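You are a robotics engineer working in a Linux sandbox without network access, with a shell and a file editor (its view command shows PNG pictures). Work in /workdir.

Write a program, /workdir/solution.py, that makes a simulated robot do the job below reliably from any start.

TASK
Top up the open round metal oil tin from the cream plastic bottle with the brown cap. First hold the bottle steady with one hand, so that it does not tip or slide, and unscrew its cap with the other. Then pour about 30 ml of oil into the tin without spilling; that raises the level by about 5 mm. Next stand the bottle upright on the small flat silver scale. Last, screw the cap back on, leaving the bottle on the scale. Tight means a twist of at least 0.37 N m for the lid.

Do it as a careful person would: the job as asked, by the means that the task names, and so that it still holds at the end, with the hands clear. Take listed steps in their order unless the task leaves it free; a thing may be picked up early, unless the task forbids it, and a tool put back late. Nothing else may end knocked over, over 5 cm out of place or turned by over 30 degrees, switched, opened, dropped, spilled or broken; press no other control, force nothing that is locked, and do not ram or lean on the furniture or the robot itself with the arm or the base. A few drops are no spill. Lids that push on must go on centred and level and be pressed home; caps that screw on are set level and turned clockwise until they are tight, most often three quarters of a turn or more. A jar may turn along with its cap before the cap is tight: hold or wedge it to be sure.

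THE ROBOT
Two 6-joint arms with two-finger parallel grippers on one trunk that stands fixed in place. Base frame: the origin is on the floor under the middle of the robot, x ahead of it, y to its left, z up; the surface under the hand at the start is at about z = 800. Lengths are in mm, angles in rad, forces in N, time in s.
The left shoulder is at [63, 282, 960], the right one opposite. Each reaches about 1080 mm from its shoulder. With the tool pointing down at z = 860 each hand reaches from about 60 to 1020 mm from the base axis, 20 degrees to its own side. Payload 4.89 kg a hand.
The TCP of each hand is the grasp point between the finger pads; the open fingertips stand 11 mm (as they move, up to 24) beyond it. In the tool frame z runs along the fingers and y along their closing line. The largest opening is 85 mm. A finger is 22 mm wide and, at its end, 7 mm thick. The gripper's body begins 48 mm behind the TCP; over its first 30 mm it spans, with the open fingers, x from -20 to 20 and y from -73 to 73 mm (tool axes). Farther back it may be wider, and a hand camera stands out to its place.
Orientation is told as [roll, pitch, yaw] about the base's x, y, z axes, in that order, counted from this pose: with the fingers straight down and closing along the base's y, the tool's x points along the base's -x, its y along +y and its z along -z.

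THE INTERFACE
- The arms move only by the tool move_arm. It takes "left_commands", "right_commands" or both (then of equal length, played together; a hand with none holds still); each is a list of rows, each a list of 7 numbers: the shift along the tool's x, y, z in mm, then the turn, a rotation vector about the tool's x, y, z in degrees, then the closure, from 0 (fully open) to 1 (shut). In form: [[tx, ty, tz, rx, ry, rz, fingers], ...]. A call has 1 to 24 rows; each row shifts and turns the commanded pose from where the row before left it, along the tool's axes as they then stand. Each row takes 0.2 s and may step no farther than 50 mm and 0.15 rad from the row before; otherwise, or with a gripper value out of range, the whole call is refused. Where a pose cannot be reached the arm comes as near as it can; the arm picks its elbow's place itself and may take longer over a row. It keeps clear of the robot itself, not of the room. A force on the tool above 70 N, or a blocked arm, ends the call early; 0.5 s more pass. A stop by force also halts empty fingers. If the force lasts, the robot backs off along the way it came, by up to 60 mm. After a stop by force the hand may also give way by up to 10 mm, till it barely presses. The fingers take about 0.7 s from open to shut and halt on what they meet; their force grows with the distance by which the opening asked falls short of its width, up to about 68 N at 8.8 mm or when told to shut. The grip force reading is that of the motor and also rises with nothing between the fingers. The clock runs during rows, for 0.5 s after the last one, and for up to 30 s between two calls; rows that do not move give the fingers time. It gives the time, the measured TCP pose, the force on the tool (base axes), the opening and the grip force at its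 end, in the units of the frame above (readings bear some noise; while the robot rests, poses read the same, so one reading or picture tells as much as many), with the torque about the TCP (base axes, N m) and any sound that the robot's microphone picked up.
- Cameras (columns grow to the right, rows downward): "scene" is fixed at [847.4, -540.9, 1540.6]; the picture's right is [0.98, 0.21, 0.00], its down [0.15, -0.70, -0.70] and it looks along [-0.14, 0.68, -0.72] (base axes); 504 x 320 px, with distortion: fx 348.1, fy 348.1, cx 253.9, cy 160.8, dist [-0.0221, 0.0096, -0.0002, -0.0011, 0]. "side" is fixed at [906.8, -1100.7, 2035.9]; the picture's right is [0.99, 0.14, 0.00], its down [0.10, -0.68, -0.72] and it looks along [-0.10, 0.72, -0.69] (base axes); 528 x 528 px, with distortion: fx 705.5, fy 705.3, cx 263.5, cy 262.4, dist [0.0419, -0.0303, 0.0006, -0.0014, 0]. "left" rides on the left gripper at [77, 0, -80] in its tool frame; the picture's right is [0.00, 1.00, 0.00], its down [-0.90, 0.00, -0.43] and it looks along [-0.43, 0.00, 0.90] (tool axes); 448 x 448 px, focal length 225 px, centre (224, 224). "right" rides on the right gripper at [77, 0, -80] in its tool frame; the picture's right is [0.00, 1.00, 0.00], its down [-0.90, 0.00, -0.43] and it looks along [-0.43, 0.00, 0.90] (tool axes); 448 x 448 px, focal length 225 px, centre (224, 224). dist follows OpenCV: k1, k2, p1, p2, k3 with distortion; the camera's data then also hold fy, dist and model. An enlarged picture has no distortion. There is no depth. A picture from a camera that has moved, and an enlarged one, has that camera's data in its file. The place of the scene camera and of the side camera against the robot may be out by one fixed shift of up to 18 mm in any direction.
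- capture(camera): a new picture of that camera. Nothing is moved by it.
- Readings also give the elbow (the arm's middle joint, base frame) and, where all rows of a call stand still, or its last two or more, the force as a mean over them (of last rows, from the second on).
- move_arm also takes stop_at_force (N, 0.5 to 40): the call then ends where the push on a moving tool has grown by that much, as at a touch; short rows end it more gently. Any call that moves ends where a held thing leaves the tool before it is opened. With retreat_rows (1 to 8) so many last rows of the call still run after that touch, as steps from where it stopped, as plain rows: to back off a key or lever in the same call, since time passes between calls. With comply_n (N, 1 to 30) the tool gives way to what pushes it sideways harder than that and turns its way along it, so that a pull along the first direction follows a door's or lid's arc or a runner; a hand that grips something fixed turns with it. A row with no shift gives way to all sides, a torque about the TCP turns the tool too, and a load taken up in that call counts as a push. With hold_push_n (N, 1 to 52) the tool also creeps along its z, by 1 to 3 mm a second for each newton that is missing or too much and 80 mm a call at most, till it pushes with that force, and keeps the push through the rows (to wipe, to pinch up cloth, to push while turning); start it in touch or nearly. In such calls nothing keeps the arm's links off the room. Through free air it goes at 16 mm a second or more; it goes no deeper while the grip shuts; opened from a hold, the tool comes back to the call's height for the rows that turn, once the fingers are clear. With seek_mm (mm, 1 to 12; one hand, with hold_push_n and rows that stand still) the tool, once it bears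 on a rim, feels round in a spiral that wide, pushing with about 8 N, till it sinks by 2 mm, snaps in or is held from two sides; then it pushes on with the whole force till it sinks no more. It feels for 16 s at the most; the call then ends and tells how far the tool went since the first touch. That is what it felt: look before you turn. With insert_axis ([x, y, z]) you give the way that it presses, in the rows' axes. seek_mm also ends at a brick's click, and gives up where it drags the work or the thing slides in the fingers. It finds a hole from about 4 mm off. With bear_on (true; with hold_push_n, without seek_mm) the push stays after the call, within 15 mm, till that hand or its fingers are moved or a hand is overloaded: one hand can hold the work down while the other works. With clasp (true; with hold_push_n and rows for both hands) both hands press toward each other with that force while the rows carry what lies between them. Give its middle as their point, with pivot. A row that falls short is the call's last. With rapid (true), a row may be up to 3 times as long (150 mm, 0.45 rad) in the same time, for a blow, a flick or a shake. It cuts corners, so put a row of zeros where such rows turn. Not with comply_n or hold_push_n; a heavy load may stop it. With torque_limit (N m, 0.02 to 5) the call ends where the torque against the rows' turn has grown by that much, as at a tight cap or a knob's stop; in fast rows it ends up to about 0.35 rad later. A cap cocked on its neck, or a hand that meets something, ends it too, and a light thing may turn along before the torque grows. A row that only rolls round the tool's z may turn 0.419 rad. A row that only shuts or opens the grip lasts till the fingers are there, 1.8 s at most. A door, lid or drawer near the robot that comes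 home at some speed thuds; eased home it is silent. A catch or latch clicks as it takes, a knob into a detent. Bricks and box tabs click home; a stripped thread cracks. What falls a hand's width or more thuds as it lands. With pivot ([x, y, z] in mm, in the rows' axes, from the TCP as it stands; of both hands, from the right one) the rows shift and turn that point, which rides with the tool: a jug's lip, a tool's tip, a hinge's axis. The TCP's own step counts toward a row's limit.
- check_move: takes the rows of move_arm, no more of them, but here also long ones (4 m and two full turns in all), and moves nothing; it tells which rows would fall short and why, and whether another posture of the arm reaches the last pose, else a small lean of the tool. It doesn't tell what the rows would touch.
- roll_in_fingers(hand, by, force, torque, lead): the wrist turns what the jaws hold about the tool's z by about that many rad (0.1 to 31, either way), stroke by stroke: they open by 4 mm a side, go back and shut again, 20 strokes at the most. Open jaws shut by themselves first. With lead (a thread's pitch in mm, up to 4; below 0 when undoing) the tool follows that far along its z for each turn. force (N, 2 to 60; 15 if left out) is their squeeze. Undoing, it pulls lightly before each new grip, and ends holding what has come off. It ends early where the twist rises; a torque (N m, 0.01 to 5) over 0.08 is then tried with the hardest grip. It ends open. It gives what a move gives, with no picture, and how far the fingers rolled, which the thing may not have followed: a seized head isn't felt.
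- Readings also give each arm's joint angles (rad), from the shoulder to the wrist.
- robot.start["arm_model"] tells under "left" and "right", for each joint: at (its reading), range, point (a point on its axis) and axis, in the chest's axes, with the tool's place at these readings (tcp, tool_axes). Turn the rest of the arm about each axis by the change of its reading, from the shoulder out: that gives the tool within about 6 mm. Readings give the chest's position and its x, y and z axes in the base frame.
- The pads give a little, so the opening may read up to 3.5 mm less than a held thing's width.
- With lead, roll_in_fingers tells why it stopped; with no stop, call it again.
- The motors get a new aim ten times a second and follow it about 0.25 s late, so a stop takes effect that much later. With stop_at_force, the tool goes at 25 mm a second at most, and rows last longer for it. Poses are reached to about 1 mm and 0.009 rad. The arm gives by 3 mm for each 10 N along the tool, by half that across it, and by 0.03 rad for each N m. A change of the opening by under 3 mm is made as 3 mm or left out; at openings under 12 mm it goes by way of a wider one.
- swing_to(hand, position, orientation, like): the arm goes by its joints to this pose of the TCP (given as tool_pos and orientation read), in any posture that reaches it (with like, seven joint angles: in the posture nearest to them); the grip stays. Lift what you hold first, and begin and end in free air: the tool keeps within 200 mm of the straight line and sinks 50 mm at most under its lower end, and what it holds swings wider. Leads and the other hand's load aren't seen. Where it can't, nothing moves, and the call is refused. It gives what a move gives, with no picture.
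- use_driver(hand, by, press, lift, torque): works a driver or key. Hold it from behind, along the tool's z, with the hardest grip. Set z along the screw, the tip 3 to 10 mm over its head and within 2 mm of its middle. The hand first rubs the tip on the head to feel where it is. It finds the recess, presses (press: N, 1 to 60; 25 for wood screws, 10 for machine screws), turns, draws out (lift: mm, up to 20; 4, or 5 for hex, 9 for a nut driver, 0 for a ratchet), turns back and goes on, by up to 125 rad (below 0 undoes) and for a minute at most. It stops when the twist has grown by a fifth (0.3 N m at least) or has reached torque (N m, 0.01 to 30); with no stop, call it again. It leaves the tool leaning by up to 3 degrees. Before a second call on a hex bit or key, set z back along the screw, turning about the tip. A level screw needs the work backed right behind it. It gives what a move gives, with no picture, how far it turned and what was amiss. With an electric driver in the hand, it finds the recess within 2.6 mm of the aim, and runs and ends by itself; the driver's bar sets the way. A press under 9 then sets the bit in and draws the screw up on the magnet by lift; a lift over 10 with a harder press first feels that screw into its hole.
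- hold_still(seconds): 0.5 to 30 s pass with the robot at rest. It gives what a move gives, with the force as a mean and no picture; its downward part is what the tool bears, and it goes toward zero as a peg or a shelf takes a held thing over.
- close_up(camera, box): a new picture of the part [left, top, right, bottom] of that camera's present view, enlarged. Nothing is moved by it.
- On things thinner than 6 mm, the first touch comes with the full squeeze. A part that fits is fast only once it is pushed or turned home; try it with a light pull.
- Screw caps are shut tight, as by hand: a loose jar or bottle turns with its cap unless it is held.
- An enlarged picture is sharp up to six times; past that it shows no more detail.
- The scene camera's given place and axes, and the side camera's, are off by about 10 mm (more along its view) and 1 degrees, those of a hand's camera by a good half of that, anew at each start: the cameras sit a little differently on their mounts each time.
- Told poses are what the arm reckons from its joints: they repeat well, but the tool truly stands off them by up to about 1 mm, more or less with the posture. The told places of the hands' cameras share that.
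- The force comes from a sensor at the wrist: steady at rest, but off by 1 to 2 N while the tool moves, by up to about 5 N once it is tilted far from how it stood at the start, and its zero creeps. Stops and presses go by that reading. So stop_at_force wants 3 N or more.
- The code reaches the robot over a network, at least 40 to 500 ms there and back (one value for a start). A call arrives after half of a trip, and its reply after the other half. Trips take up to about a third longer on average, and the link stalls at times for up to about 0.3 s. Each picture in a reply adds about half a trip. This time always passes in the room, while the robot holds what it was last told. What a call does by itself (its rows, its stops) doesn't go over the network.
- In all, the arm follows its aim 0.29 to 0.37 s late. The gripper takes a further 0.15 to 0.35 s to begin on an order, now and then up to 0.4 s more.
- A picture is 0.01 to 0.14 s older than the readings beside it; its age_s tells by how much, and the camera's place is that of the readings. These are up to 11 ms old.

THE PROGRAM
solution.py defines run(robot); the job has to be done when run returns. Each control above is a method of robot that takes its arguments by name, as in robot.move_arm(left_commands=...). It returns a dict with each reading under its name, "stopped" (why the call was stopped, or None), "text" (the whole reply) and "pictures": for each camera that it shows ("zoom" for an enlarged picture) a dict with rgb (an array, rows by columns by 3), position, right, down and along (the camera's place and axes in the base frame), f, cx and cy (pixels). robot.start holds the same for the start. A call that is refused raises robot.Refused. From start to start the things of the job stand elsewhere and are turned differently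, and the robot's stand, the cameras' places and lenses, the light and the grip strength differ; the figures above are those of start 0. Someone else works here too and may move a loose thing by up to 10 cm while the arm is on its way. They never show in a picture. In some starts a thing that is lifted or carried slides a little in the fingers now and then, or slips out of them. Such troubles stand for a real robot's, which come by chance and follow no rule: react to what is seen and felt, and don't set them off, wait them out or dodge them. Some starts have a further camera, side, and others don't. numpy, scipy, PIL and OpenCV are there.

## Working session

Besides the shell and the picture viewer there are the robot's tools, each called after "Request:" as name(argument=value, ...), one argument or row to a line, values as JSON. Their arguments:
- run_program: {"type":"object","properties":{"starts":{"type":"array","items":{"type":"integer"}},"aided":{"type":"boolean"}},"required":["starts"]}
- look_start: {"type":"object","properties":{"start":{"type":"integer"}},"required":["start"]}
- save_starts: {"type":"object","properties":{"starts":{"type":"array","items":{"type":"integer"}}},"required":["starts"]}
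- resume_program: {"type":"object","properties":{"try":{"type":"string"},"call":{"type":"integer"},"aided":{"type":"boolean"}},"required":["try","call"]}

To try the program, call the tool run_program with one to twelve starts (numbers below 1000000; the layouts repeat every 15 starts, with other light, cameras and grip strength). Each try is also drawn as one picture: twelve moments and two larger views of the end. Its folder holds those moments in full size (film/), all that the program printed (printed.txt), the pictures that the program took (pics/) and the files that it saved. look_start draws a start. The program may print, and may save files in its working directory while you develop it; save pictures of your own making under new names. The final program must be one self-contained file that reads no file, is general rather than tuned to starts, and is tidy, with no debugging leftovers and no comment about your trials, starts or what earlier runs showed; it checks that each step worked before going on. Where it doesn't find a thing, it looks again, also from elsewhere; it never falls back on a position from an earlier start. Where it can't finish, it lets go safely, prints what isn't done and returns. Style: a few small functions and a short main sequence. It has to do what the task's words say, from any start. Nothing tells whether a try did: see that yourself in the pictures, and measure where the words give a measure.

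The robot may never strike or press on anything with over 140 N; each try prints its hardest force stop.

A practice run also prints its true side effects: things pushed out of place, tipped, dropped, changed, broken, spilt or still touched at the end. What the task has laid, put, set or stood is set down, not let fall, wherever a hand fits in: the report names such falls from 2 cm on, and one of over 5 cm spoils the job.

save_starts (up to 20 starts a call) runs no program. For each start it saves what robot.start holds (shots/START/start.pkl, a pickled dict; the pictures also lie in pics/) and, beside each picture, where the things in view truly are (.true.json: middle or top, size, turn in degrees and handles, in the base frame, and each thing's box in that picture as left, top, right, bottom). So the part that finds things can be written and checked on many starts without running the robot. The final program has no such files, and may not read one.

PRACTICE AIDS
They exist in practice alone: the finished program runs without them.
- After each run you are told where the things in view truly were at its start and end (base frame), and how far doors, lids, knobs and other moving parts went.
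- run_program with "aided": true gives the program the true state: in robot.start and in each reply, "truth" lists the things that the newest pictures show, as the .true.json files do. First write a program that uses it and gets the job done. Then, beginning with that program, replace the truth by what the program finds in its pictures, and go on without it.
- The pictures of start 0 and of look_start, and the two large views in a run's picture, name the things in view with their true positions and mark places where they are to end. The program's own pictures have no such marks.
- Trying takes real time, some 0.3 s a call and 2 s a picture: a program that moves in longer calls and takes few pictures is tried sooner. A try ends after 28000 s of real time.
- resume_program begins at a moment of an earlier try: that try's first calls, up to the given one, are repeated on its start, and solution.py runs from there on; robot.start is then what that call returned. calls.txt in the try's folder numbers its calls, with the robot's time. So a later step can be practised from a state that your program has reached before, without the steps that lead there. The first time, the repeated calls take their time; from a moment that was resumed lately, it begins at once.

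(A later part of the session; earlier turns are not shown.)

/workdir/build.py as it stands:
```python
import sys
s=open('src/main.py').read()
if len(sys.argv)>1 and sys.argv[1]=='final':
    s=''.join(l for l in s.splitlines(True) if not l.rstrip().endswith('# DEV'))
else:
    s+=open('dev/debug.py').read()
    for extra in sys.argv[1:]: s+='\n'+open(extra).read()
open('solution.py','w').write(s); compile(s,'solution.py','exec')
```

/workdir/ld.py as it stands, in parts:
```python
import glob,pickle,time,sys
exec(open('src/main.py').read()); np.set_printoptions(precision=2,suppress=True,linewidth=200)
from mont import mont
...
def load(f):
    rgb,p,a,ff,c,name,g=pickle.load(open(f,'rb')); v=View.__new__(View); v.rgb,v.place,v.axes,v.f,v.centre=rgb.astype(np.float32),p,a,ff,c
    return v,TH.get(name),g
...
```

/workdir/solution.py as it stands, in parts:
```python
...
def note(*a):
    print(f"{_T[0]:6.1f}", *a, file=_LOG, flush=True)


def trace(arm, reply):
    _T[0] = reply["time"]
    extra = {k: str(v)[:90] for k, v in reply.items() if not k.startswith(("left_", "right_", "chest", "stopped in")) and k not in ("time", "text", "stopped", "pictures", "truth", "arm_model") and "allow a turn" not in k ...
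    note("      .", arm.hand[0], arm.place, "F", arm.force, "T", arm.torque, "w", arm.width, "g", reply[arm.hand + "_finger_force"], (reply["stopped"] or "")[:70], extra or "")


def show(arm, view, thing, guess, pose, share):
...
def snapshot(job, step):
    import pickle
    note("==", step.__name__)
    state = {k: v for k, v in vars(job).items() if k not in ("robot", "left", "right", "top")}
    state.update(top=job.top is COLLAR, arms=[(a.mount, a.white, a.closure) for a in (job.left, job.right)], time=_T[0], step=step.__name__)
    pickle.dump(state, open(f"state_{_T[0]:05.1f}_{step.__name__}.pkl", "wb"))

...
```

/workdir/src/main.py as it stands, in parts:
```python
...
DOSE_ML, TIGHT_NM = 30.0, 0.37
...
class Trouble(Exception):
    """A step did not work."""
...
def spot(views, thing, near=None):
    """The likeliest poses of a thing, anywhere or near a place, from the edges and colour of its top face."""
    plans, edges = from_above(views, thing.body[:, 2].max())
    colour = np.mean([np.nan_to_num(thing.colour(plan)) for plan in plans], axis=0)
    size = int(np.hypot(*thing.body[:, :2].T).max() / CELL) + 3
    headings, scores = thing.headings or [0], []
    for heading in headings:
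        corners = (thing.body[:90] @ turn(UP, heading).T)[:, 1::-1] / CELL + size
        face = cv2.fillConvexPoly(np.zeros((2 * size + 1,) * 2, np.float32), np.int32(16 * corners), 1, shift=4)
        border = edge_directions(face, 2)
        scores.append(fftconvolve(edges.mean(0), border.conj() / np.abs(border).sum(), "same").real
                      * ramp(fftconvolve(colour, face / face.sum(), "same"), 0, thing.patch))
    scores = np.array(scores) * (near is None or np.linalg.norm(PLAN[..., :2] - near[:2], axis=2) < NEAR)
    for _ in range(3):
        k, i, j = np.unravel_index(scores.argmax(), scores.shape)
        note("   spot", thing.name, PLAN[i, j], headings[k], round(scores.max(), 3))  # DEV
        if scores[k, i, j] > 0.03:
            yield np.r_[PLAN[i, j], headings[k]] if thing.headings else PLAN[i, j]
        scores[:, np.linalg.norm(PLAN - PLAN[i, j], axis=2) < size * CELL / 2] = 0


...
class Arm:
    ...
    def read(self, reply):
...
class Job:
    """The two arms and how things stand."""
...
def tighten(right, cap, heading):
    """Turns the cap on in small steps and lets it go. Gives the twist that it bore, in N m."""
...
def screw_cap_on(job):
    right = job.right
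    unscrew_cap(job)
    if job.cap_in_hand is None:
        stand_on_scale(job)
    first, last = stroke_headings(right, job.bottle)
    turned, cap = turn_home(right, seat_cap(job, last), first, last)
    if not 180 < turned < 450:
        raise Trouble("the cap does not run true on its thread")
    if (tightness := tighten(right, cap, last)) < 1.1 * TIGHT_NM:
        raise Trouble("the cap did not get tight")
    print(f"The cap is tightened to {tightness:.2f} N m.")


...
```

Request:
resume_program(
  try="runs/045_start161803",
  call=325,
  aided=true,
)

```text
start 161803: the program ran to its end; ended at 506 s after 24 calls; force stops 0; side effects: oil bottle is still touched; oil bottle/cap is still touched; picture: runs/046_start161803/film.png
truly, at the start (base frame, mm): bottle of rust guard oil middle [754.0, 145.0, 879.0], turned -68.0 degrees; open oil tin middle [950.0, 159.0, 820.0], turned -72.0 degrees; small parts scale pan top [903.0, -100.0, 818.0], turned -90.0 degrees; cleaning sponge middle [590.0, -180.0, 816.0]; round boring tool bit middle [567.0, -15.0, 806.0], turned -90.0 degrees; round boring tool bit middle [477.0, -15.0, 806.0], turned -90.0 degrees; spanner middle [743.0, -120.0, 804.0], turned -89.0 degrees; small parts scale tare button middle [799.0, -155.0, 819.0], slid to -0.0 (shut 0.0, open 2.0); lid middle [754.0, 145.0, 953.0], turned -68.0 degrees; steel parts tray middle [500.0, 145.0, 817.0], turned -90.0 degrees; oiling brush middle [550.0, -500.0, 808.0], turned -90.0 degrees
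truly, at the end (base frame, mm): bottle of rust guard oil middle [900.0, -97.0, 897.0], turned -78.0 degrees; open oil tin middle [950.0, 159.0, 820.0], turned -72.0 degrees; small parts scale pan top [903.0, -100.0, 818.0], turned -90.0 degrees; lid middle [900.0, -97.0, 972.0], turned 139.0 degrees; small parts scale middle [885.0, -100.0, 809.0], turned -90.0 degrees; small parts scale tare button middle [799.0, -155.0, 819.0], slid to -0.0 (shut 0.0, open 2.0); spanner middle [743.0, -120.0, 804.0], turned -89.0 degrees; bearing ring of the feed bracket middle [1023.0, -372.0, 846.0], turned to 0.0 degrees (shut 0.0, open 360.0); feed bracket with lead screw middle [974.0, -396.0, 845.0], turned 10.0 degrees; cleaning sponge middle [590.0, -180.0, 816.0]; round boring tool bit middle [567.0, -15.0, 806.0], turned -90.0 degrees; wing nut of the short-handled threaded sleeve middle [1001.0, -466.0, 836.0], turned to -0.3 degrees (shut -1440.0, open 7743.0); lead screw middle [922.0, -506.0, 838.0], turned to -0.0 degrees (shut 0.0, open -24840.0); nozzle of the short torch neck middle [760.0, -482.0, 809.0], turned -148.0 degrees; elbow torch neck middle [861.0, -512.0, 810.0], turned 90.0 degrees; bag of torch necks and nozzles middle [814.0, -511.0, 805.0]
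truly, parts that move: small parts scale tare button slides from 0 (shut) to 2 (open) mm: -0 at the start, -0 to -0 on the way, -0 at the end; bearing ring of the feed bracket turns from 0 (shut) to 360 (open) degrees: 0 at the start, 0 to 0 on the way, 0 at the end; lead screw turns from 0 (shut) to -24840 (open) degrees: -0 at the start, -0 to -0 on the way, -0 at the end; wing nut of the short-handled threaded sleeve turns from -1440 (shut) to 7743 (open) degrees: -0.3 at the start, -0.3 to -0.3 on the way, -0.3 at the end
time: 474.0
left_tool_pos: [899.9, -96.9, 900.4]
left_orientation: [0.021, 1.398, 2.606]
left_wrist_force: [0.0, 3.6, 0.0]
left_torque: [0.05, 0.0, -0.32]
left_width: 53.6
left_finger_force: 62.1
left_joint angles: [0.37, 1.096, 0.0, 0.77, 0.119, -1.388, -0.03]
left_elbow: [409.9, 277.2, 1154.0]
right_tool_pos: [899.2, -97.4, 980.8]
right_orientation: [0.0, -0.436, 0.394]
right_wrist_force: [2.0, -1.3, 0.6]
right_torque: [0.0, 0.16, -0.1]
right_width: 28.9
right_finger_force: 62.9
right_joint angles: [0.195, 0.826, 0.0, 0.974, 2.231, 1.487, -0.182]
right_elbow: [365.0, -352.8, 1247.9]
right joints allow a turn about the tool's z of: [3.142, -2.793]
chest position: [0.0, 0.0, 960.0]
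chest axes: [[1.0, 0.0, 0.0], [0.0, 1.0, 0.0001], [0.0, -0.0001, 1.0]]
stopped in row 23 (right hand): the torque grew by the amount asked; the commanded pose is now the measured one
heading 22.574537128154436 cap [900.   -97.   817.83] [903.49 -95.62 970.83]
[ 1.59 -0.82  0.83] [0.09 0.21 0.05] [0.  3.6 0. ] [ 0.05  0.   -0.32]
free 0.11 [ 2.27 -1.39  0.16] [0.36 0.07 0.08]
0 -2.2 [ 2.2 -1.3  0.3] [0.19 0.08 0.13] 0.02
1 -4.4 [ 1.7 -2.  -0.3] [0.25 0.07 0.13] 0.02
2 -6.2 [ 1.4 -0.9  0.1] [0.11 0.09 0.13] 0.02
3 -8.4 [ 1.9 -2.1 -0.3] [0.17 0.04 0.13] 0.02
4 -10.1 [ 1.3 -1.2  0.4] [0.12 0.01 0.1 ] -0.01
5 -12.2 [ 1.8 -1.   0.3] [0.08 0.11 0.12] 0.01
6 -14.5 [ 3.  -1.5  0. ] [0.19 0.07 0.19] 0.08
7 -16.0 [ 2.4 -1.1  0.7] [0.09 0.11 0.22] 0.11
8 -18.1 [ 3.1 -1.7  0.4] [ 0.17 -0.01  0.29] 0.18
9 -19.3 [ 2.7 -1.4  0.4] [ 0.13 -0.04  0.34] 0.23
10 -21.7 [ 2.2 -1.5  0.5] [0.13 0.12 0.41] 0.3
11 -24.1 [ 1.4 -2.1  0.5] [ 0.19 -0.06  0.42] 0.31
12 -26.0 [ 2.1 -1.7  0.6] [0.13 0.18 0.52] 0.41
13 -27.8 [ 3.1 -1.4  0.1] [0.12 0.04 0.55] 0.44
14 -29.6 [ 2.4 -0.7 -0.1] [0.03 0.05 0.55] 0.44
15 -31.4 [ 3.4 -1.1  0. ] [ 0.08 -0.02  0.62] 0.51
16 -33.2 [ 3.3 -1.9 -0.3] [ 0.15 -0.03  0.72] 0.61
17 -35.4 [ 1.7 -2.6 -0.1] [0.24 0.   0.77] 0.66
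18 -37.0 [ 2.3 -1.5  0.3] [0.05 0.   0.77] 0.66
19 -39.1 [ 3.4 -1.6  0.3] [0.1  0.11 0.83] 0.72
```

```bash
cd /workdir; python - <<'E'
s=open('src/main.py').read()
def rep(a,b):
    global s
    assert s.count(a)==1,(a,s.count(a)); s=s.replace(a,b)
rep('''    if (tightness := tighten(right, cap, last)) < 1.1 * TIGHT_NM:
        raise Trouble("the cap did not get tight")
    print(f"The cap is tightened to {tightness:.2f} N m.")
''','''    for _ in range(3):
        if (tightness := tighten(right, cap, last)) > 1.25 * TIGHT_NM:
            print(f"The cap is tightened to {tightness:.2f} N m.")
            return
    raise Trouble("the cap did not get tight")
''')
open('src/main.py','w').write(s)
E
python - <<'E'
import glob,pickle,numpy as np,collections
L=collections.defaultdict(list)
for f in glob.glob('/workdir/runs/0*/state_*_unscrew_cap.pkl'):
    d=f.split('/')[-2]; st=int(d.split('start')[1]); s=pickle.load(open(f,'rb'))
    L[st%15].append((d,s['bottle'][:2],s['tin'][:2],s['scale'][:2]))
for k in sorted(L):
    for j,name in ((1,'bottle'),(2,'tin'),(3,'scale')):
        a=np.array([x[j] for x in L[k]]); m=np.median(a,0)
        out=[(x[0],(x[j]-m).round().tolist()) for x in L[k] if np.linalg.norm(x[j]-m)>15]
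        if out: print(k,name,len(a),out)
print(sum(map(len,L.values())))
E
```

```text
0 bottle 4 [('037_start60', [197.0, 98.0])]
1 bottle 3 [('037_start61', [-83.0, -389.0])]
2 bottle 4 [('040_start62', [-234.0, -514.0])]
2 tin 4 [('031_start32', [-55.0, -85.0])]
2 scale 4 [('031_start32', [-94.0, 12.0])]
3 tin 7 [('034_start63', [2.0, -99.0]), ('035_start63', [100.0, -10.0])]
3 scale 7 [('034_start63', [-57.0, 82.0]), ('035_start63', [-42.0, 91.0])]
4 bottle 8 [('037_start64', [165.0, 4.0])]
4 tin 8 [('031_start49', [43.0, -91.0]), ('035_start64', [-103.0, -3.0]), ('029_start49', [76.0, 50.0])]
4 scale 8 [('031_start49', [-83.0, 55.0]), ('035_start64', [-71.0, 68.0]), ('029_start49', [-86.0, 51.0])]
5 tin 8 [('031_start20', [-99.0, 15.0]), ('029_start20', [-101.0, -16.0])]
5 scale 8 [('031_start20', [-83.0, 20.0]), ('026_start35', [16.0, -2.0]), ('029_start20', [2.0, 98.0]), ('028_start20', [16.0, -0.0])]
9 bottle 8 [('027_start54', [133.0, -236.0])]
9 tin 8 [('029_start24', [-52.0, 86.0]), ('031_start24', [-43.0, 92.0])]
9 scale 8 [('029_start24', [-6.0, 97.0]), ('031_start24', [-90.0, 44.0])]
11 tin 9 [('034_start56', [21.0, 98.0])]
11 scale 9 [('034_start56', [-98.0, 17.0])]
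13 bottle 8 [('037_start58', [-275.0, -235.0])]
13 tin 8 [('029_start28', [-35.0, 92.0]), ('031_start28', [-95.0, 27.0])]
13 scale 8 [('029_start28', [-95.0, -32.0]), ('031_start28', [-89.0, 40.0])]
80
```

```bash
cd /workdir; cat > dev/x_peek.py <<'E'
def run(robot):
    global unscrew_cap, seat_cap, turn_home
    job = Job(robot); r = job.right; r.closure = 1; job.left.closure = 1
    job.bottle = np.array([900., -97, 818]); job.tin = np.array([950., 159, 800]); job.cap_in_hand = np.zeros(3)
    unscrew_cap = lambda job: None
    seat_cap = lambda job, last: None
    turn_home = lambda *a: (238, job.bottle.copy())
    screw_cap_on(job)
    print([l for l in open("log.txt") if "TIGHT" in l])
E
python build.py dev/x_peek.py
```

```text
(no output)
```

Request:
resume_program(
  try="runs/045_start161803",
  call=325,
  aided=true,
)

```text
start 161803: the program ran to its end; ended at 511 s after 27 calls; force stops 0; side effects: oil bottle is still touched; picture: runs/047_start161803/film.png
truly, at the start (base frame, mm): bottle of rust guard oil middle [754.0, 145.0, 879.0], turned -68.0 degrees; open oil tin middle [950.0, 159.0, 820.0], turned -72.0 degrees; small parts scale pan top [903.0, -100.0, 818.0], turned -90.0 degrees; cleaning sponge middle [590.0, -180.0, 816.0]; round boring tool bit middle [567.0, -15.0, 806.0], turned -90.0 degrees; round boring tool bit middle [477.0, -15.0, 806.0], turned -90.0 degrees; spanner middle [743.0, -120.0, 804.0], turned -89.0 degrees; small parts scale tare button middle [799.0, -155.0, 819.0], slid to -0.0 (shut 0.0, open 2.0); lid middle [754.0, 145.0, 953.0], turned -68.0 degrees; steel parts tray middle [500.0, 145.0, 817.0], turned -90.0 degrees; oiling brush middle [550.0, -500.0, 808.0], turned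 -90.0 degrees
truly, at the end (base frame, mm): bottle of rust guard oil middle [901.0, -97.0, 897.0], turned -77.0 degrees; open oil tin middle [950.0, 159.0, 820.0], turned -72.0 degrees; small parts scale pan top [903.0, -100.0, 818.0], turned -90.0 degrees; lid middle [901.0, -97.0, 972.0], turned 145.0 degrees; small parts scale middle [885.0, -100.0, 809.0], turned -90.0 degrees; small parts scale tare button middle [799.0, -155.0, 819.0], slid to -0.0 (shut 0.0, open 2.0); spanner middle [743.0, -120.0, 804.0], turned -89.0 degrees; bearing ring of the feed bracket middle [1023.0, -372.0, 846.0], turned to 0.0 degrees (shut 0.0, open 360.0); feed bracket with lead screw middle [974.0, -396.0, 845.0], turned 10.0 degrees; cleaning sponge middle [590.0, -180.0, 816.0]; round boring tool bit middle [567.0, -15.0, 806.0], turned -90.0 degrees; wing nut of the short-handled threaded sleeve middle [1001.0, -466.0, 836.0], turned to -0.3 degrees (shut -1440.0, open 7743.0); lead screw middle [922.0, -506.0, 838.0], turned to -0.0 degrees (shut 0.0, open -24840.0); nozzle of the short torch neck middle [760.0, -482.0, 809.0], turned -148.0 degrees; elbow torch neck middle [861.0, -512.0, 810.0], turned 90.0 degrees; bag of torch necks and nozzles middle [814.0, -511.0, 805.0]
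truly, parts that move: small parts scale tare button slides from 0 (shut) to 2 (open) mm: -0 at the start, -0 to -0 on the way, -0 at the end; bearing ring of the feed bracket turns from 0 (shut) to 360 (open) degrees: 0 at the start, 0 to 0 on the way, 0 at the end; wing nut of the short-handled threaded sleeve turns from -1440 (shut) to 7743 (open) degrees: -0.3 at the start, -0.3 to -0.3 on the way, -0.3 at the end; lead screw turns from 0 (shut) to -24840 (open) degrees: -0 at the start, -0 to -0 on the way, -0 at the end
The cap is tightened to 0.55 N m.
[' 496.7 TIGHT [-0.03 -0.04 -0.01 -0.05 -0.05 -0.02  0.04  0.04  0.07  0.21  0.21  0.28] -0.03\n', ' 510.9 TIGHT [0.24 0.36 0.43 0.45 0.52 0.58] -0.07\n']
```

```bash
cd /workdir; cp src/main.py src/main_v9.py; python build.py final; cp solution.py src/final_v9.py; grep -c "DEV\|note(\|show(\|trace(\|snapshot(" solution.py; awk 'length>120' solution.py | wc -l; diff src/final_v8.py solution.py
```

```text
0
0
944,946c944,948
<     if (tightness := tighten(right, cap, last)) < 1.1 * TIGHT_NM:
<         raise Trouble("the cap did not get tight")
<     print(f"The cap is tightened to {tightness:.2f} N m.")
---
>     for _ in range(3):
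>         if (tightness := tighten(right, cap, last)) > 1.25 * TIGHT_NM:
>             print(f"The cap is tightened to {tightness:.2f} N m.")
>             return
>     raise Trouble("the cap did not get tight")
```

Request:
run_program(
  starts=[79,80,81,82,83,84,85,86,89,90,92,93],
)

```text
start 79: the program ran to its end; ended at 282 s after 291 calls; force stops 0; side effects: none; picture: runs/048_start79/film.png
truly, at the start (base frame, mm): bottle of rust guard oil middle [809.0, 127.0, 879.0], turned 141.0 degrees; open oil tin middle [813.0, 241.0, 820.0], turned 85.0 degrees; small parts scale pan top [903.0, -100.0, 818.0], turned -90.0 degrees; cleaning sponge middle [590.0, -180.0, 816.0]; round boring tool bit middle [567.0, -15.0, 806.0], turned -90.0 degrees; round boring tool bit middle [477.0, -15.0, 806.0], turned -90.0 degrees; spanner middle [743.0, -120.0, 804.0], turned -89.0 degrees; steel parts tray middle [500.0, 145.0, 817.0], turned -90.0 degrees; lid middle [809.0, 127.0, 953.0], turned 141.0 degrees; small parts scale tare button middle [799.0, -155.0, 819.0], slid to -0.0 (shut 0.0, open 2.0)
truly, at the end (base frame, mm): bottle of rust guard oil middle [893.0, -96.0, 897.0], turned 132.0 degrees; open oil tin middle [813.0, 241.0, 820.0], turned 85.0 degrees; small parts scale pan top [903.0, -100.0, 818.0], turned -90.0 degrees; lid middle [893.0, -96.0, 972.0], turned 171.0 degrees; small parts scale tare button middle [799.0, -155.0, 819.0], slid to -0.0 (shut 0.0, open 2.0); small parts scale middle [885.0, -100.0, 809.0], turned -90.0 degrees; spanner middle [743.0, -120.0, 804.0], turned -89.0 degrees; cleaning sponge middle [590.0, -180.0, 816.0]; round boring tool bit middle [567.0, -15.0, 806.0], turned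 -90.0 degrees; nozzle of the short torch neck middle [760.0, -482.0, 809.0], turned -148.0 degrees; oiling brush middle [550.0, -500.0, 808.0], turned -90.0 degrees; nozzle of the long torch neck middle [746.0, -510.0, 809.0], turned -128.0 degrees; round boring tool bit middle [477.0, -15.0, 806.0], turned -90.0 degrees; short torch neck middle [793.0, -501.0, 809.0], turned -148.0 degrees; steel parts tray middle [500.0, 145.0, 817.0], turned -90.0 degrees; bag of torch necks and nozzles middle [814.0, -511.0, 805.0]
truly, parts that move: small parts scale tare button slides from 0 (shut) to 2 (open) mm: -0 at the start, -0 to -0 on the way, -0 at the end; lead screw turns from 0 (shut) to -24840 (open) degrees: -0 at the start, -0 to -0 on the way, -0 at the end; bearing ring of the feed bracket turns from 0 (shut) to 360 (open) degrees: 0 at the start, 0 to 0 on the way, 0 at the end; wing nut of the short-handled threaded sleeve turns from -1440 (shut) to 7743 (open) degrees: -0.3 at the start, -0.3 to -0.3 on the way, -0.3 at the end
The tin has gained 29 ml.
The cap is tightened to 0.51 N m.

start 80: the program ran to its end; ended at 307 s after 287 calls; force stops 0; side effects: none; picture: runs/048_start80/film.png
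truly, at the start (base frame, mm): bottle of rust guard oil middle [789.0, 53.0, 879.0], turned -107.0 degrees; open oil tin middle [942.0, 131.0, 820.0], turned 132.0 degrees; small parts scale pan top [953.0, -100.0, 818.0], turned -90.0 degrees; cleaning sponge middle [640.0, -180.0, 816.0]; round boring tool bit middle [527.0, -15.0, 806.0], turned -90.0 degrees; round boring tool bit middle [617.0, -15.0, 806.0], turned -90.0 degrees; lid middle [789.0, 53.0, 953.0], turned -107.0 degrees; steel parts tray middle [550.0, 145.0, 817.0], turned -90.0 degrees; spanner middle [793.0, -120.0, 804.0], turned -89.0 degrees; small parts scale tare button middle [849.0, -155.0, 819.0], slid to -0.0 (shut 0.0, open 2.0)
truly, at the end (base frame, mm): bottle of rust guard oil middle [947.0, -97.0, 897.0], turned -106.0 degrees; open oil tin middle [942.0, 131.0, 820.0], turned 132.0 degrees; small parts scale pan top [953.0, -100.0, 818.0], turned -90.0 degrees; lid middle [947.0, -97.0, 972.0], turned -87.0 degrees; small parts scale tare button middle [849.0, -155.0, 819.0], slid to -0.0 (shut 0.0, open 2.0); small parts scale middle [935.0, -100.0, 809.0], turned -90.0 degrees; spanner middle [793.0, -120.0, 804.0], turned -89.0 degrees; cleaning sponge middle [640.0, -180.0, 816.0]; round boring tool bit middle [617.0, -15.0, 806.0], turned -90.0 degrees; oiling brush middle [600.0, -500.0, 808.0], turned -90.0 degrees; nozzle of the short torch neck middle [810.0, -482.0, 809.0], turned -148.0 degrees; round boring tool bit middle [527.0, -15.0, 806.0], turned -90.0 degrees; nozzle of the long torch neck middle [796.0, -510.0, 809.0], turned -128.0 degrees; steel parts tray middle [550.0, 145.0, 817.0], turned -90.0 degrees; short torch neck middle [843.0, -501.0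, 809.0], turned -148.0 degrees; feed bracket with lead screw middle [1024.0, -396.0, 845.0], turned 10.0 degrees
truly, parts that move: small parts scale tare button slides from 0 (shut) to 2 (open) mm: -0 at the start, -0 to -0 on the way, -0 at the end; bearing ring of the feed bracket turns from 0 (shut) to 360 (open) degrees: 0 at the start, 0 to 0 on the way, 0 at the end; lead screw turns from 0 (shut) to -24840 (open) degrees: -0 at the start, -0 to -0 on the way, -0 at the end; wing nut of the short-handled threaded sleeve turns from -1440 (shut) to 7743 (open) degrees: -0.3 at the start, -0.3 to -0.3 on the way, -0.3 at the end
The tin has gained 30 ml.
The cap is tightened to 0.58 N m.

start 81: the program ran to its end; ended at 356 s after 278 calls; force stops 0; side effects: none; picture: runs/048_start81/film.png
truly, at the start (base frame, mm): bottle of rust guard oil middle [797.0, 58.0, 879.0], turned -106.0 degrees; open oil tin middle [805.0, 163.0, 820.0], turned -19.0 degrees; small parts scale pan top [853.0, -100.0, 818.0], turned -90.0 degrees; cleaning sponge middle [540.0, -180.0, 816.0]; spanner middle [693.0, -120.0, 804.0], turned -89.0 degrees; round boring tool bit middle [517.0, -15.0, 806.0], turned -90.0 degrees; round boring tool bit middle [427.0, -15.0, 806.0], turned -90.0 degrees; small parts scale tare button middle [749.0, -155.0, 819.0], slid to -0.0 (shut 0.0, open 2.0); oiling brush middle [500.0, -500.0, 808.0], turned -90.0 degrees; steel parts tray middle [450.0, 145.0, 817.0], turned -90.0 degrees; lid middle [797.0, 58.0, 953.0], turned -106.0 degrees; nozzle of the short torch neck middle [710.0, -483.0, 809.0], turned -148.0 degrees; small parts scale middle [835.0, -100.0, 809.0], turned -90.0 degrees
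truly, at the end (base frame, mm): bottle of rust guard oil middle [846.0, -93.0, 897.0], turned -109.0 degrees; open oil tin middle [805.0, 163.0, 820.0], turned -19.0 degrees; small parts scale pan top [853.0, -100.0, 818.0], turned -90.0 degrees; lid middle [846.0, -93.0, 972.0], turned -76.0 degrees; small parts scale middle [835.0, -100.0, 809.0], turned -90.0 degrees; small parts scale tare button middle [749.0, -155.0, 819.0], slid to -0.0 (shut 0.0, open 2.0); spanner middle [693.0, -120.0, 804.0], turned -89.0 degrees; cleaning sponge middle [540.0, -180.0, 816.0]; round boring tool bit middle [517.0, -15.0, 806.0], turned -90.0 degrees; nozzle of the short torch neck middle [710.0, -483.0, 809.0], turned -148.0 degrees; short torch neck middle [743.0, -501.0, 809.0], turned -148.0 degrees; oiling brush middle [500.0, -500.0, 808.0], turned -90.0 degrees; round boring tool bit middle [427.0, -15.0, 806.0], turned -90.0 degrees; bag of torch necks and nozzles middle [764.0, -511.0, 805.0]; feed bracket with lead screw middle [924.0, -396.0, 845.0], turned 10.0 degrees; long torch neck middle [744.0, -527.0, 809.0], turned -128.0 degrees
truly, parts that move: small parts scale tare button slides from 0 (shut) to 2 (open) mm: -0 at the start, -0 to -0 on the way, -0 at the end; bearing ring of the feed bracket turns from 0 (shut) to 360 (open) degrees: 0 at the start, 0 to 0 on the way, 0 at the end; lead screw turns from 0 (shut) to -24840 (open) degrees: -0 at the start, -0 to -0 on the way, -0 at the end; wing nut of the short-handled threaded sleeve turns from -1440 (shut) to 7743 (open) degrees: -0.3 at the start, -0.3 to -0.3 on the way, -0.3 at the end
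The tin has gained 29 ml.
The cap is tightened to 0.62 N m.

start 82: the program ran to its end; ended at 308 s after 264 calls; force stops 0; side effects: none; picture: runs/048_start82/film.png
truly, at the start (base frame, mm): bottle of rust guard oil middle [738.0, 241.0, 879.0], turned 86.0 degrees; open oil tin middle [849.0, 143.0, 820.0], turned 165.0 degrees; small parts scale pan top [903.0, -100.0, 818.0], turned -90.0 degrees; lid middle [738.0, 241.0, 953.0], turned 86.0 degrees; round boring tool bit middle [477.0, -15.0, 806.0], turned -90.0 degrees; round boring tool bit middle [567.0, -15.0, 806.0], turned -90.0 degrees; cleaning sponge middle [590.0, -180.0, 816.0]; steel parts tray middle [500.0, 145.0, 817.0], turned -90.0 degrees
truly, at the end (base frame, mm): bottle of rust guard oil middle [899.0, -94.0, 897.0], turned 72.0 degrees; open oil tin middle [849.0, 143.0, 820.0], turned 165.0 degrees; small parts scale pan top [903.0, -100.0, 818.0], turned -90.0 degrees; lid middle [899.0, -94.0, 972.0], turned 109.0 degrees; small parts scale middle [885.0, -100.0, 809.0], turned -90.0 degrees; small parts scale tare button middle [799.0, -155.0, 819.0], slid to -0.0 (shut 0.0, open 2.0); spanner middle [743.0, -120.0, 804.0], turned -89.0 degrees; cleaning sponge middle [590.0, -180.0, 816.0]; round boring tool bit middle [567.0, -15.0, 806.0], turned -90.0 degrees; nozzle of the short torch neck middle [760.0, -483.0, 809.0], turned -148.0 degrees; oiling brush middle [550.0, -500.0, 808.0], turned -90.0 degrees; round boring tool bit middle [477.0, -15.0, 806.0], turned -90.0 degrees; short torch neck middle [793.0, -501.0, 809.0], turned -148.0 degrees; bag of torch necks and nozzles middle [814.0, -511.0, 805.0]; steel parts tray middle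 [500.0, 145.0, 817.0], turned -90.0 degrees; long torch neck middle [794.0, -527.0, 809.0], turned -128.0 degrees
truly, parts that move: small parts scale tare button slides from 0 (shut) to 2 (open) mm: -0 at the start, -0 to -0 on the way, -0 at the end; lead screw turns from 0 (shut) to -24840 (open) degrees: -0 at the start, -0 to -0 on the way, -0 at the end; bearing ring of the feed bracket turns from 0 (shut) to 360 (open) degrees: 0 at the start, 0 to 0 on the way, 0 at the end; wing nut of the short-handled threaded sleeve turns from -1440 (shut) to 7743 (open) degrees: -0.3 at the start, -0.3 to -0.3 on the way, -0.3 at the end; left link of the drive unit turns from 0 (shut) to 100 (open) degrees: -0 at the start, -0 to -0 on the way, -0 at the end
The tin has gained 30 ml.
The cap is tightened to 0.53 N m.

start 83: the program ran to its end; ended at 268 s after 278 calls; force stops 0; side effects: none; picture: runs/048_start83/film.png
truly, at the start (base frame, mm): bottle of rust guard oil middle [820.0, 83.0, 879.0], turned -7.0 degrees; open oil tin middle [914.0, 217.0, 820.0], turned 130.0 degrees; small parts scale pan top [953.0, -50.0, 818.0], turned -90.0 degrees; steel parts tray middle [550.0, 195.0, 817.0], turned -90.0 degrees; cleaning sponge middle [640.0, -130.0, 816.0]; lid middle [820.0, 83.0, 953.0], turned -7.0 degrees; round boring tool bit middle [527.0, 35.0, 806.0], turned -90.0 degrees; round boring tool bit middle [617.0, 35.0, 806.0], turned -90.0 degrees; spanner middle [793.0, -70.0, 804.0], turned -89.0 degrees
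truly, at the end (base frame, mm): bottle of rust guard oil middle [943.0, -47.0, 897.0], turned -13.0 degrees; open oil tin middle [914.0, 217.0, 820.0], turned 130.0 degrees; small parts scale pan top [953.0, -50.0, 818.0], turned -90.0 degrees; lid middle [943.0, -47.0, 972.0], turned 9.0 degrees; small parts scale tare button middle [849.0, -105.0, 819.0], slid to -0.0 (shut 0.0, open 2.0); small parts scale middle [935.0, -50.0, 809.0], turned -90.0 degrees; spanner middle [793.0, -70.0, 804.0], turned -89.0 degrees; cleaning sponge middle [640.0, -130.0, 816.0]; round boring tool bit middle [617.0, 35.0, 806.0], turned -90.0 degrees; oiling brush middle [600.0, -450.0, 808.0], turned -90.0 degrees; nozzle of the short torch neck middle [810.0, -432.0, 809.0], turned -148.0 degrees; nozzle of the long torch neck middle [796.0, -460.0, 809.0], turned -128.0 degrees; round boring tool bit middle [527.0, 35.0, 806.0], turned -90.0 degrees; short torch neck middle [843.0, -451.0, 809.0], turned -148.0 degrees; long torch neck middle [844.0, -477.0, 809.0], turned -128.0 degrees; steel parts tray middle [550.0, 195.0, 817.0], turned -90.0 degrees
truly, parts that move: small parts scale tare button slides from 0 (shut) to 2 (open) mm: -0 at the start, -0 to -0 on the way, -0 at the end; bearing ring of the feed bracket turns from 0 (shut) to 360 (open) degrees: 0 at the start, 0 to 0 on the way, 0 at the end; lead screw turns from 0 (shut) to -24840 (open) degrees: -0 at the start, -0 to -0 on the way, -0 at the end; wing nut of the short-handled threaded sleeve turns from -1440 (shut) to 7743 (open) degrees: -0.3 at the start, -0.3 to -0.3 on the way, -0.3 at the end
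The tin has gained 29 ml.
The cap is tightened to 0.57 N m.

start 84: the program ran to its end; ended at 292 s after 284 calls; force stops 0; side effects: none; picture: runs/048_start84/film.png
truly, at the start (base frame, mm): bottle of rust guard oil middle [713.0, 150.0, 879.0], turned -159.0 degrees; open oil tin middle [853.0, 94.0, 820.0], turned 141.0 degrees; small parts scale pan top [853.0, -100.0, 818.0], turned -90.0 degrees; lid middle [713.0, 150.0, 953.0], turned -159.0 degrees; cleaning sponge middle [540.0, -180.0, 816.0]; round boring tool bit middle [517.0, -15.0, 806.0], turned -90.0 degrees; spanner middle [693.0, -120.0, 804.0], turned -89.0 degrees; round boring tool bit middle [427.0, -15.0, 806.0], turned -90.0 degrees; small parts scale tare button middle [749.0, -155.0, 819.0], slid to -0.0 (shut 0.0, open 2.0); steel parts tray middle [450.0, 145.0, 817.0], turned -90.0 degrees
truly, at the end (base frame, mm): bottle of rust guard oil middle [846.0, -96.0, 897.0], turned -170.0 degrees; open oil tin middle [853.0, 94.0, 820.0], turned 141.0 degrees; small parts scale pan top [853.0, -100.0, 818.0], turned -90.0 degrees; lid middle [846.0, -96.0, 972.0], turned -144.0 degrees; small parts scale middle [835.0, -100.0, 809.0], turned -90.0 degrees; small parts scale tare button middle [749.0, -155.0, 819.0], slid to -0.0 (shut 0.0, open 2.0); spanner middle [693.0, -120.0, 804.0], turned -89.0 degrees; cleaning sponge middle [540.0, -180.0, 816.0]; round boring tool bit middle [517.0, -15.0, 806.0], turned -90.0 degrees; nozzle of the short torch neck middle [710.0, -482.0, 809.0], turned -148.0 degrees; nozzle of the long torch neck middle [696.0, -510.0, 809.0], turned -128.0 degrees; short torch neck middle [743.0, -501.0, 809.0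], turned -148.0 degrees; round boring tool bit middle [427.0, -15.0, 806.0], turned -90.0 degrees; oiling brush middle [500.0, -500.0, 808.0], turned -90.0 degrees; bag of torch necks and nozzles middle [764.0, -511.0, 805.0]; feed bracket with lead screw middle [924.0, -396.0, 845.0], turned 10.0 degrees
truly, parts that move: small parts scale tare button slides from 0 (shut) to 2 (open) mm: -0 at the start, -0 to -0 on the way, -0 at the end; bearing ring of the feed bracket turns from 0 (shut) to 360 (open) degrees: 0 at the start, 0 to 0 on the way, 0 at the end; lead screw turns from 0 (shut) to -24840 (open) degrees: -0 at the start, -0 to -0 on the way, -0 at the end; wing nut of the short-handled threaded sleeve turns from -1440 (shut) to 7743 (open) degrees: -0.3 at the start, -0.3 to -0.3 on the way, -0.3 at the end
The tin has gained 28 ml.
The cap is tightened to 0.58 N m.

start 85: the program ran to its end; ended at 300 s after 276 calls; force stops 0; side effects: none; picture: runs/048_start85/film.png
truly, at the start (base frame, mm): bottle of rust guard oil middle [824.0, 36.0, 879.0], turned -154.0 degrees; open oil tin middle [855.0, 179.0, 820.0], turned -23.0 degrees; small parts scale pan top [953.0, -100.0, 818.0], turned -90.0 degrees; steel parts tray middle [550.0, 145.0, 817.0], turned -90.0 degrees; lid middle [824.0, 36.0, 953.0], turned -154.0 degrees; cleaning sponge middle [640.0, -180.0, 816.0]; round boring tool bit middle [617.0, -15.0, 806.0], turned -90.0 degrees; round boring tool bit middle [527.0, -15.0, 806.0], turned -90.0 degrees; oiling brush middle [600.0, -500.0, 808.0], turned -90.0 degrees; spanner middle [793.0, -120.0, 804.0], turned -89.0 degrees; small parts scale tare button middle [849.0, -155.0, 819.0],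 slid to -0.0 (shut 0.0, open 2.0)
truly, at the end (base frame, mm): bottle of rust guard oil middle [945.0, -98.0, 897.0], turned -160.0 degrees; open oil tin middle [855.0, 179.0, 820.0], turned -23.0 degrees; small parts scale pan top [953.0, -100.0, 818.0], turned -90.0 degrees; lid middle [945.0, -98.0, 972.0], turned -136.0 degrees; small parts scale tare button middle [849.0, -155.0, 819.0], slid to -0.0 (shut 0.0, open 2.0); small parts scale middle [935.0, -100.0, 809.0], turned -90.0 degrees; spanner middle [793.0, -120.0, 804.0], turned -89.0 degrees; cleaning sponge middle [640.0, -180.0, 816.0]; round boring tool bit middle [617.0, -15.0, 806.0], turned -90.0 degrees; oiling brush middle [600.0, -500.0, 808.0], turned -90.0 degrees; round boring tool bit middle [527.0, -15.0, 806.0], turned -90.0 degrees; nozzle of the short torch neck middle [810.0, -483.0, 809.0], turned -148.0 degrees; nozzle of the long torch neck middle [796.0, -510.0, 809.0], turned -128.0 degrees; steel parts tray middle [550.0, 145.0, 817.0], turned -90.0 degrees; short torch neck middle [843.0, -501.0, 809.0], turned -148.0 degrees; feed bracket with lead screw middle [1024.0, -396.0, 845.0], turned 10.0 degrees
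truly, parts that move: small parts scale tare button slides from 0 (shut) to 2 (open) mm: -0 at the start, -0 to -0 on the way, -0 at the end; bearing ring of the feed bracket turns from 0 (shut) to 360 (open) degrees: 0 at the start, 0 to 0 on the way, 0 at the end; lead screw turns from 0 (shut) to -24840 (open) degrees: -0 at the start, -0 to -0 on the way, -0 at the end; wing nut of the short-handled threaded sleeve turns from -1440 (shut) to 7743 (open) degrees: -0.3 at the start, -0.3 to -0.3 on the way, -0.3 at the end
The tin has gained 28 ml.
The cap is tightened to 0.59 N m.

start 86: the program ran to its end; ended at 347 s after 323 calls; force stops 0; side effects: none; picture: runs/048_start86/film.png
truly, at the start (base frame, mm): bottle of rust guard oil middle [756.0, 87.0, 879.0], turned 138.0 degrees; open oil tin middle [751.0, 218.0, 820.0], turned 108.0 degrees; small parts scale pan top [853.0, -100.0, 818.0], turned -90.0 degrees; cleaning sponge middle [540.0, -180.0, 816.0]; lid middle [756.0, 87.0, 953.0], turned 138.0 degrees; round boring tool bit middle [517.0, -15.0, 806.0], turned -90.0 degrees; spanner middle [693.0, -120.0, 804.0], turned -89.0 degrees; steel parts tray middle [450.0, 145.0, 817.0], turned -90.0 degrees; round boring tool bit middle [427.0, -15.0, 806.0], turned -90.0 degrees; small parts scale tare button middle [749.0, -155.0, 819.0], slid to -0.0 (shut 0.0, open 2.0); small parts scale middle [835.0, -100.0, 809.0], turned -90.0 degrees
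truly, at the end (base frame, mm): bottle of rust guard oil middle [845.0, -94.0, 897.0], turned 131.0 degrees; open oil tin middle [751.0, 218.0, 820.0], turned 108.0 degrees; small parts scale pan top [853.0, -100.0, 818.0], turned -90.0 degrees; lid middle [845.0, -94.0, 972.0], turned 169.0 degrees; small parts scale middle [835.0, -100.0, 809.0], turned -90.0 degrees; small parts scale tare button middle [749.0, -155.0, 819.0], slid to -0.0 (shut 0.0, open 2.0); spanner middle [693.0, -120.0, 804.0], turned -89.0 degrees; cleaning sponge middle [540.0, -180.0, 816.0]; round boring tool bit middle [517.0, -15.0, 806.0], turned -90.0 degrees; nozzle of the short torch neck middle [710.0, -482.0, 809.0], turned -148.0 degrees; short torch neck middle [743.0, -501.0, 809.0], turned -148.0 degrees; round boring tool bit middle [427.0, -15.0, 806.0], turned -90.0 degrees; oiling brush middle [500.0, -500.0, 808.0], turned -90.0 degrees; feed bracket with lead screw middle [924.0, -396.0, 845.0], turned 10.0 degrees; bag of torch necks and nozzles middle [764.0, -511.0, 805.0]; long torch neck middle [744.0, -527.0, 809.0], turned -128.0 degrees
truly, parts that move: small parts scale tare button slides from 0 (shut) to 2 (open) mm: -0 at the start, -0 to -0 on the way, -0 at the end; bearing ring of the feed bracket turns from 0 (shut) to 360 (open) degrees: 0 at the start, 0 to 0 on the way, 0 at the end; lead screw turns from 0 (shut) to -24840 (open) degrees: -0 at the start, -0 to -0 on the way, -0 at the end; wing nut of the short-handled threaded sleeve turns from -1440 (shut) to 7743 (open) degrees: -0.3 at the start, -0.3 to -0.3 on the way, -0.3 at the end
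In pour_oil: stopped in row 6 (left hand): the held thing left the tool; the commanded pose is now the measured one.
The tin has gained 30 ml.
The cap is tightened to 0.65 N m.

start 89: the program ran to its end; ended at 303 s after 291 calls; force stops 0; side effects: none; picture: runs/048_start89/film.png
truly, at the start (base frame, mm): bottle of rust guard oil middle [694.0, 245.0, 879.0], turned -138.0 degrees; open oil tin middle [844.0, 190.0, 820.0], turned 69.0 degrees; small parts scale pan top [853.0, -100.0, 818.0], turned -90.0 degrees; lid middle [694.0, 245.0, 953.0], turned -138.0 degrees; round boring tool bit middle [427.0, -15.0, 806.0], turned -90.0 degrees; round boring tool bit middle [517.0, -15.0, 806.0], turned -90.0 degrees; cleaning sponge middle [540.0, -180.0, 816.0]; steel parts tray middle [450.0, 145.0, 817.0], turned -90.0 degrees; spanner middle [693.0, -120.0, 804.0], turned -89.0 degrees; small parts scale tare button middle [749.0, -155.0, 819.0], slid to -0.0 (shut 0.0, open 2.0)
truly, at the end (base frame, mm): bottle of rust guard oil middle [847.0, -96.0, 897.0], turned -158.0 degrees; open oil tin middle [844.0, 190.0, 820.0], turned 69.0 degrees; small parts scale pan top [853.0, -100.0, 818.0], turned -90.0 degrees; lid middle [847.0, -96.0, 972.0], turned -116.0 degrees; small parts scale middle [835.0, -100.0, 809.0], turned -90.0 degrees; small parts scale tare button middle [749.0, -155.0, 819.0], slid to -0.0 (shut 0.0, open 2.0); spanner middle [693.0, -120.0, 804.0], turned -89.0 degrees; cleaning sponge middle [540.0, -180.0, 816.0]; round boring tool bit middle [517.0, -15.0, 806.0], turned -90.0 degrees; nozzle of the short torch neck middle [710.0, -482.0, 809.0], turned -148.0 degrees; nozzle of the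 long torch neck middle [696.0, -510.0, 809.0], turned -128.0 degrees; short torch neck middle [743.0, -501.0, 809.0], turned -148.0 degrees; round boring tool bit middle [427.0, -15.0, 806.0], turned -90.0 degrees; oiling brush middle [500.0, -500.0, 808.0], turned -90.0 degrees; feed bracket with lead screw middle [924.0, -396.0, 845.0], turned 10.0 degrees; bag of torch necks and nozzles middle [764.0, -511.0, 805.0]
truly, parts that move: small parts scale tare button slides from 0 (shut) to 2 (open) mm: -0 at the start, -0 to -0 on the way, -0 at the end; lead screw turns from 0 (shut) to -24840 (open) degrees: -0 at the start, -0 to -0 on the way, -0 at the end; bearing ring of the feed bracket turns from 0 (shut) to 360 (open) degrees: 0 at the start, 0 to 0 on the way, 0 at the end; wing nut of the short-handled threaded sleeve turns from -1440 (shut) to 7743 (open) degrees: -0.3 at the start, -0.3 to -0.3 on the way, -0.3 at the end; left link of the drive unit turns from 0 (shut) to 100 (open) degrees: -0 at the start, -0 to -0 on the way, -0 at the end
The tin has gained 30 ml.
The cap is tightened to 0.58 N m.

start 90: the program ran to its end; ended at 320 s after 301 calls; force stops 0; side effects: none; picture: runs/048_start90/film.png
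truly, at the start (base frame, mm): bottle of rust guard oil middle [812.0, 137.0, 879.0], turned 17.0 degrees; open oil tin middle [977.0, 118.0, 820.0], turned 131.0 degrees; small parts scale pan top [953.0, -100.0, 818.0], turned -90.0 degrees; cleaning sponge middle [640.0, -180.0, 816.0]; round boring tool bit middle [527.0, -15.0, 806.0], turned -90.0 degrees; round boring tool bit middle [617.0, -15.0, 806.0], turned -90.0 degrees; steel parts tray middle [550.0, 145.0, 817.0], turned -90.0 degrees; lid middle [812.0, 137.0, 953.0], turned 17.0 degrees; spanner middle [793.0, -120.0, 804.0], turned -89.0 degrees; small parts scale tare button middle [849.0, -155.0, 819.0], slid to -0.0 (shut 0.0, open 2.0)
truly, at the end (base frame, mm): bottle of rust guard oil middle [946.0, -95.0, 897.0], turned 14.0 degrees; open oil tin middle [977.0, 118.0, 820.0], turned 131.0 degrees; small parts scale pan top [953.0, -100.0, 818.0], turned -90.0 degrees; lid middle [946.0, -95.0, 972.0], turned 29.0 degrees; small parts scale tare button middle [849.0, -155.0, 819.0], slid to -0.0 (shut 0.0, open 2.0); small parts scale middle [935.0, -100.0, 809.0], turned -90.0 degrees; spanner middle [793.0, -120.0, 804.0], turned -89.0 degrees; cleaning sponge middle [640.0, -180.0, 816.0]; round boring tool bit middle [617.0, -15.0, 806.0], turned -90.0 degrees; oiling brush middle [600.0, -500.0, 808.0], turned -90.0 degrees; round boring tool bit middle [527.0, -15.0, 806.0], turned -90.0 degrees; nozzle of the short torch neck middle [810.0, -482.0, 809.0], turned -148.0 degrees; nozzle of the long torch neck middle [796.0, -510.0, 809.0], turned -128.0 degrees; steel parts tray middle [550.0, 145.0, 817.0], turned -90.0 degrees; short torch neck middle [843.0, -501.0, 809.0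], turned -148.0 degrees; feed bracket with lead screw middle [1024.0, -396.0, 845.0], turned 10.0 degrees
truly, parts that move: small parts scale tare button slides from 0 (shut) to 2 (open) mm: -0 at the start, -0 to -0 on the way, -0 at the end; bearing ring of the feed bracket turns from 0 (shut) to 360 (open) degrees: 0 at the start, 0 to 0 on the way, 0 at the end; lead screw turns from 0 (shut) to -24840 (open) degrees: -0 at the start, -0 to -0 on the way, -0 at the end; wing nut of the short-handled threaded sleeve turns from -1440 (shut) to 7743 (open) degrees: -0.3 at the start, -0.3 to -0.3 on the way, -0.3 at the end
In pour_oil: the bottle slid in the fingers.
The tin has gained 31 ml.
The cap is tightened to 0.63 N m.

start 92: the program ran to its end; ended at 294 s after 278 calls; force stops 0; side effects: none; picture: runs/048_start92/film.png
truly, at the start (base frame, mm): bottle of rust guard oil middle [753.0, 194.0, 879.0], turned 131.0 degrees; open oil tin middle [870.0, 76.0, 820.0], turned 76.0 degrees; small parts scale pan top [903.0, -100.0, 818.0], turned -90.0 degrees; lid middle [753.0, 194.0, 953.0], turned 131.0 degrees; cleaning sponge middle [590.0, -180.0, 816.0]; round boring tool bit middle [567.0, -15.0, 806.0], turned -90.0 degrees; round boring tool bit middle [477.0, -15.0, 806.0], turned -90.0 degrees; steel parts tray middle [500.0, 145.0, 817.0], turned -90.0 degrees; spanner middle [743.0, -120.0, 804.0], turned -89.0 degrees; small parts scale tare button middle [799.0, -155.0, 819.0], slid to -0.0 (shut 0.0, open 2.0)
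truly, at the end (base frame, mm): bottle of rust guard oil middle [895.0, -96.0, 897.0], turned 117.0 degrees; open oil tin middle [870.0, 76.0, 820.0], turned 76.0 degrees; small parts scale pan top [903.0, -100.0, 818.0], turned -90.0 degrees; lid middle [895.0, -96.0, 972.0], turned 155.0 degrees; small parts scale tare button middle [799.0, -155.0, 819.0], slid to -0.0 (shut 0.0, open 2.0); small parts scale middle [885.0, -100.0, 809.0], turned -90.0 degrees; spanner middle [743.0, -120.0, 804.0], turned -89.0 degrees; cleaning sponge middle [590.0, -180.0, 816.0]; round boring tool bit middle [567.0, -15.0, 806.0], turned -90.0 degrees; nozzle of the short torch neck middle [760.0, -482.0, 809.0], turned -148.0 degrees; oiling brush middle [550.0, -500.0, 808.0], turned -90.0 degrees; nozzle of the long torch neck middle [746.0, -510.0, 809.0], turned -128.0 degrees; round boring tool bit middle [477.0, -15.0, 806.0], turned -90.0 degrees; short torch neck middle [793.0, -501.0, 809.0], turned -148.0 degrees; bag of torch necks and nozzles middle [814.0, -511.0, 805.0]; steel parts tray middle [500.0, 145.0, 817.0], turned -90.0 degrees
truly, parts that move: small parts scale tare button slides from 0 (shut) to 2 (open) mm: -0 at the start, -0 to -0 on the way, -0 at the end; bearing ring of the feed bracket turns from 0 (shut) to 360 (open) degrees: 0 at the start, 0 to 0 on the way, 0 at the end; lead screw turns from 0 (shut) to -24840 (open) degrees: -0 at the start, -0 to -0 on the way, -0 at the end; wing nut of the short-handled threaded sleeve turns from -1440 (shut) to 7743 (open) degrees: -0.3 at the start, -0.3 to -0.3 on the way, -0.3 at the end
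The tin has gained 28 ml.
The cap is tightened to 0.54 N m.

start 93: the program ran to its end; ended at 377 s after 274 calls; force stops 0; side effects: none; picture: runs/048_start93/film.png
truly, at the start (base frame, mm): bottle of rust guard oil middle [620.0, -144.0, 879.0], turned 25.0 degrees; open oil tin middle [810.0, 184.0, 820.0], turned 55.0 degrees; small parts scale pan top [903.0, -150.0, 818.0], turned -90.0 degrees; lid middle [620.0, -144.0, 953.0], turned 25.0 degrees; steel parts tray middle [500.0, 95.0, 817.0], turned -90.0 degrees; cleaning sponge middle [590.0, -230.0, 816.0]; round boring tool bit middle [567.0, -65.0, 806.0], turned -90.0 degrees; round boring tool bit middle [477.0, -65.0, 806.0], turned -90.0 degrees; oiling brush middle [550.0, -550.0, 808.0], turned -90.0 degrees; spanner middle [743.0, -170.0, 804.0], turned -89.0 degrees; small parts scale tare button middle [799.0, -205.0, 819.0], slid to -0.0 (shut 0.0, open 2.0)
truly, at the end (base frame, mm): bottle of rust guard oil middle [897.0, -145.0, 897.0], turned 40.0 degrees; open oil tin middle [810.0, 184.0, 820.0], turned 55.0 degrees; small parts scale pan top [903.0, -150.0, 818.0], turned -90.0 degrees; lid middle [897.0, -145.0, 972.0], turned 71.0 degrees; small parts scale middle [885.0, -150.0, 809.0], turned -90.0 degrees; small parts scale tare button middle [799.0, -205.0, 819.0], slid to -0.0 (shut 0.0, open 2.0); spanner middle [743.0, -170.0, 804.0], turned -89.0 degrees; cleaning sponge middle [590.0, -230.0, 816.0]; round boring tool bit middle [567.0, -65.0, 806.0], turned -90.0 degrees; round boring tool bit middle [477.0, -65.0, 806.0], turned -90.0 degrees; nozzle of the short torch neck middle [760.0, -533.0, 809.0], turned -148.0 degrees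; oiling brush middle [550.0, -550.0, 808.0], turned -90.0 degrees; nozzle of the long torch neck middle [746.0, -560.0, 809.0], turned -128.0 degrees; steel parts tray middle [500.0, 95.0, 817.0], turned -90.0 degrees; short torch neck middle [793.0, -551.0, 809.0], turned -148.0 degrees; feed bracket with lead screw middle [974.0, -446.0, 845.0], turned 10.0 degrees
truly, parts that move: small parts scale tare button slides from 0 (shut) to 2 (open) mm: -0 at the start, -0 to -0 on the way, -0 at the end; bearing ring of the feed bracket turns from 0 (shut) to 360 (open) degrees: 0 at the start, 0 to 0 on the way, 0 at the end; lead screw turns from 0 (shut) to -24840 (open) degrees: -0 at the start, -0 to -0 on the way, -0 at the end; wing nut of the short-handled threaded sleeve turns from -1440 (shut) to 7743 (open) degrees: -0.3 at the start, -0.3 to -0.3 on the way, -0.3 at the end
The tin has gained 31 ml.
The cap is tightened to 0.58 N m.
```

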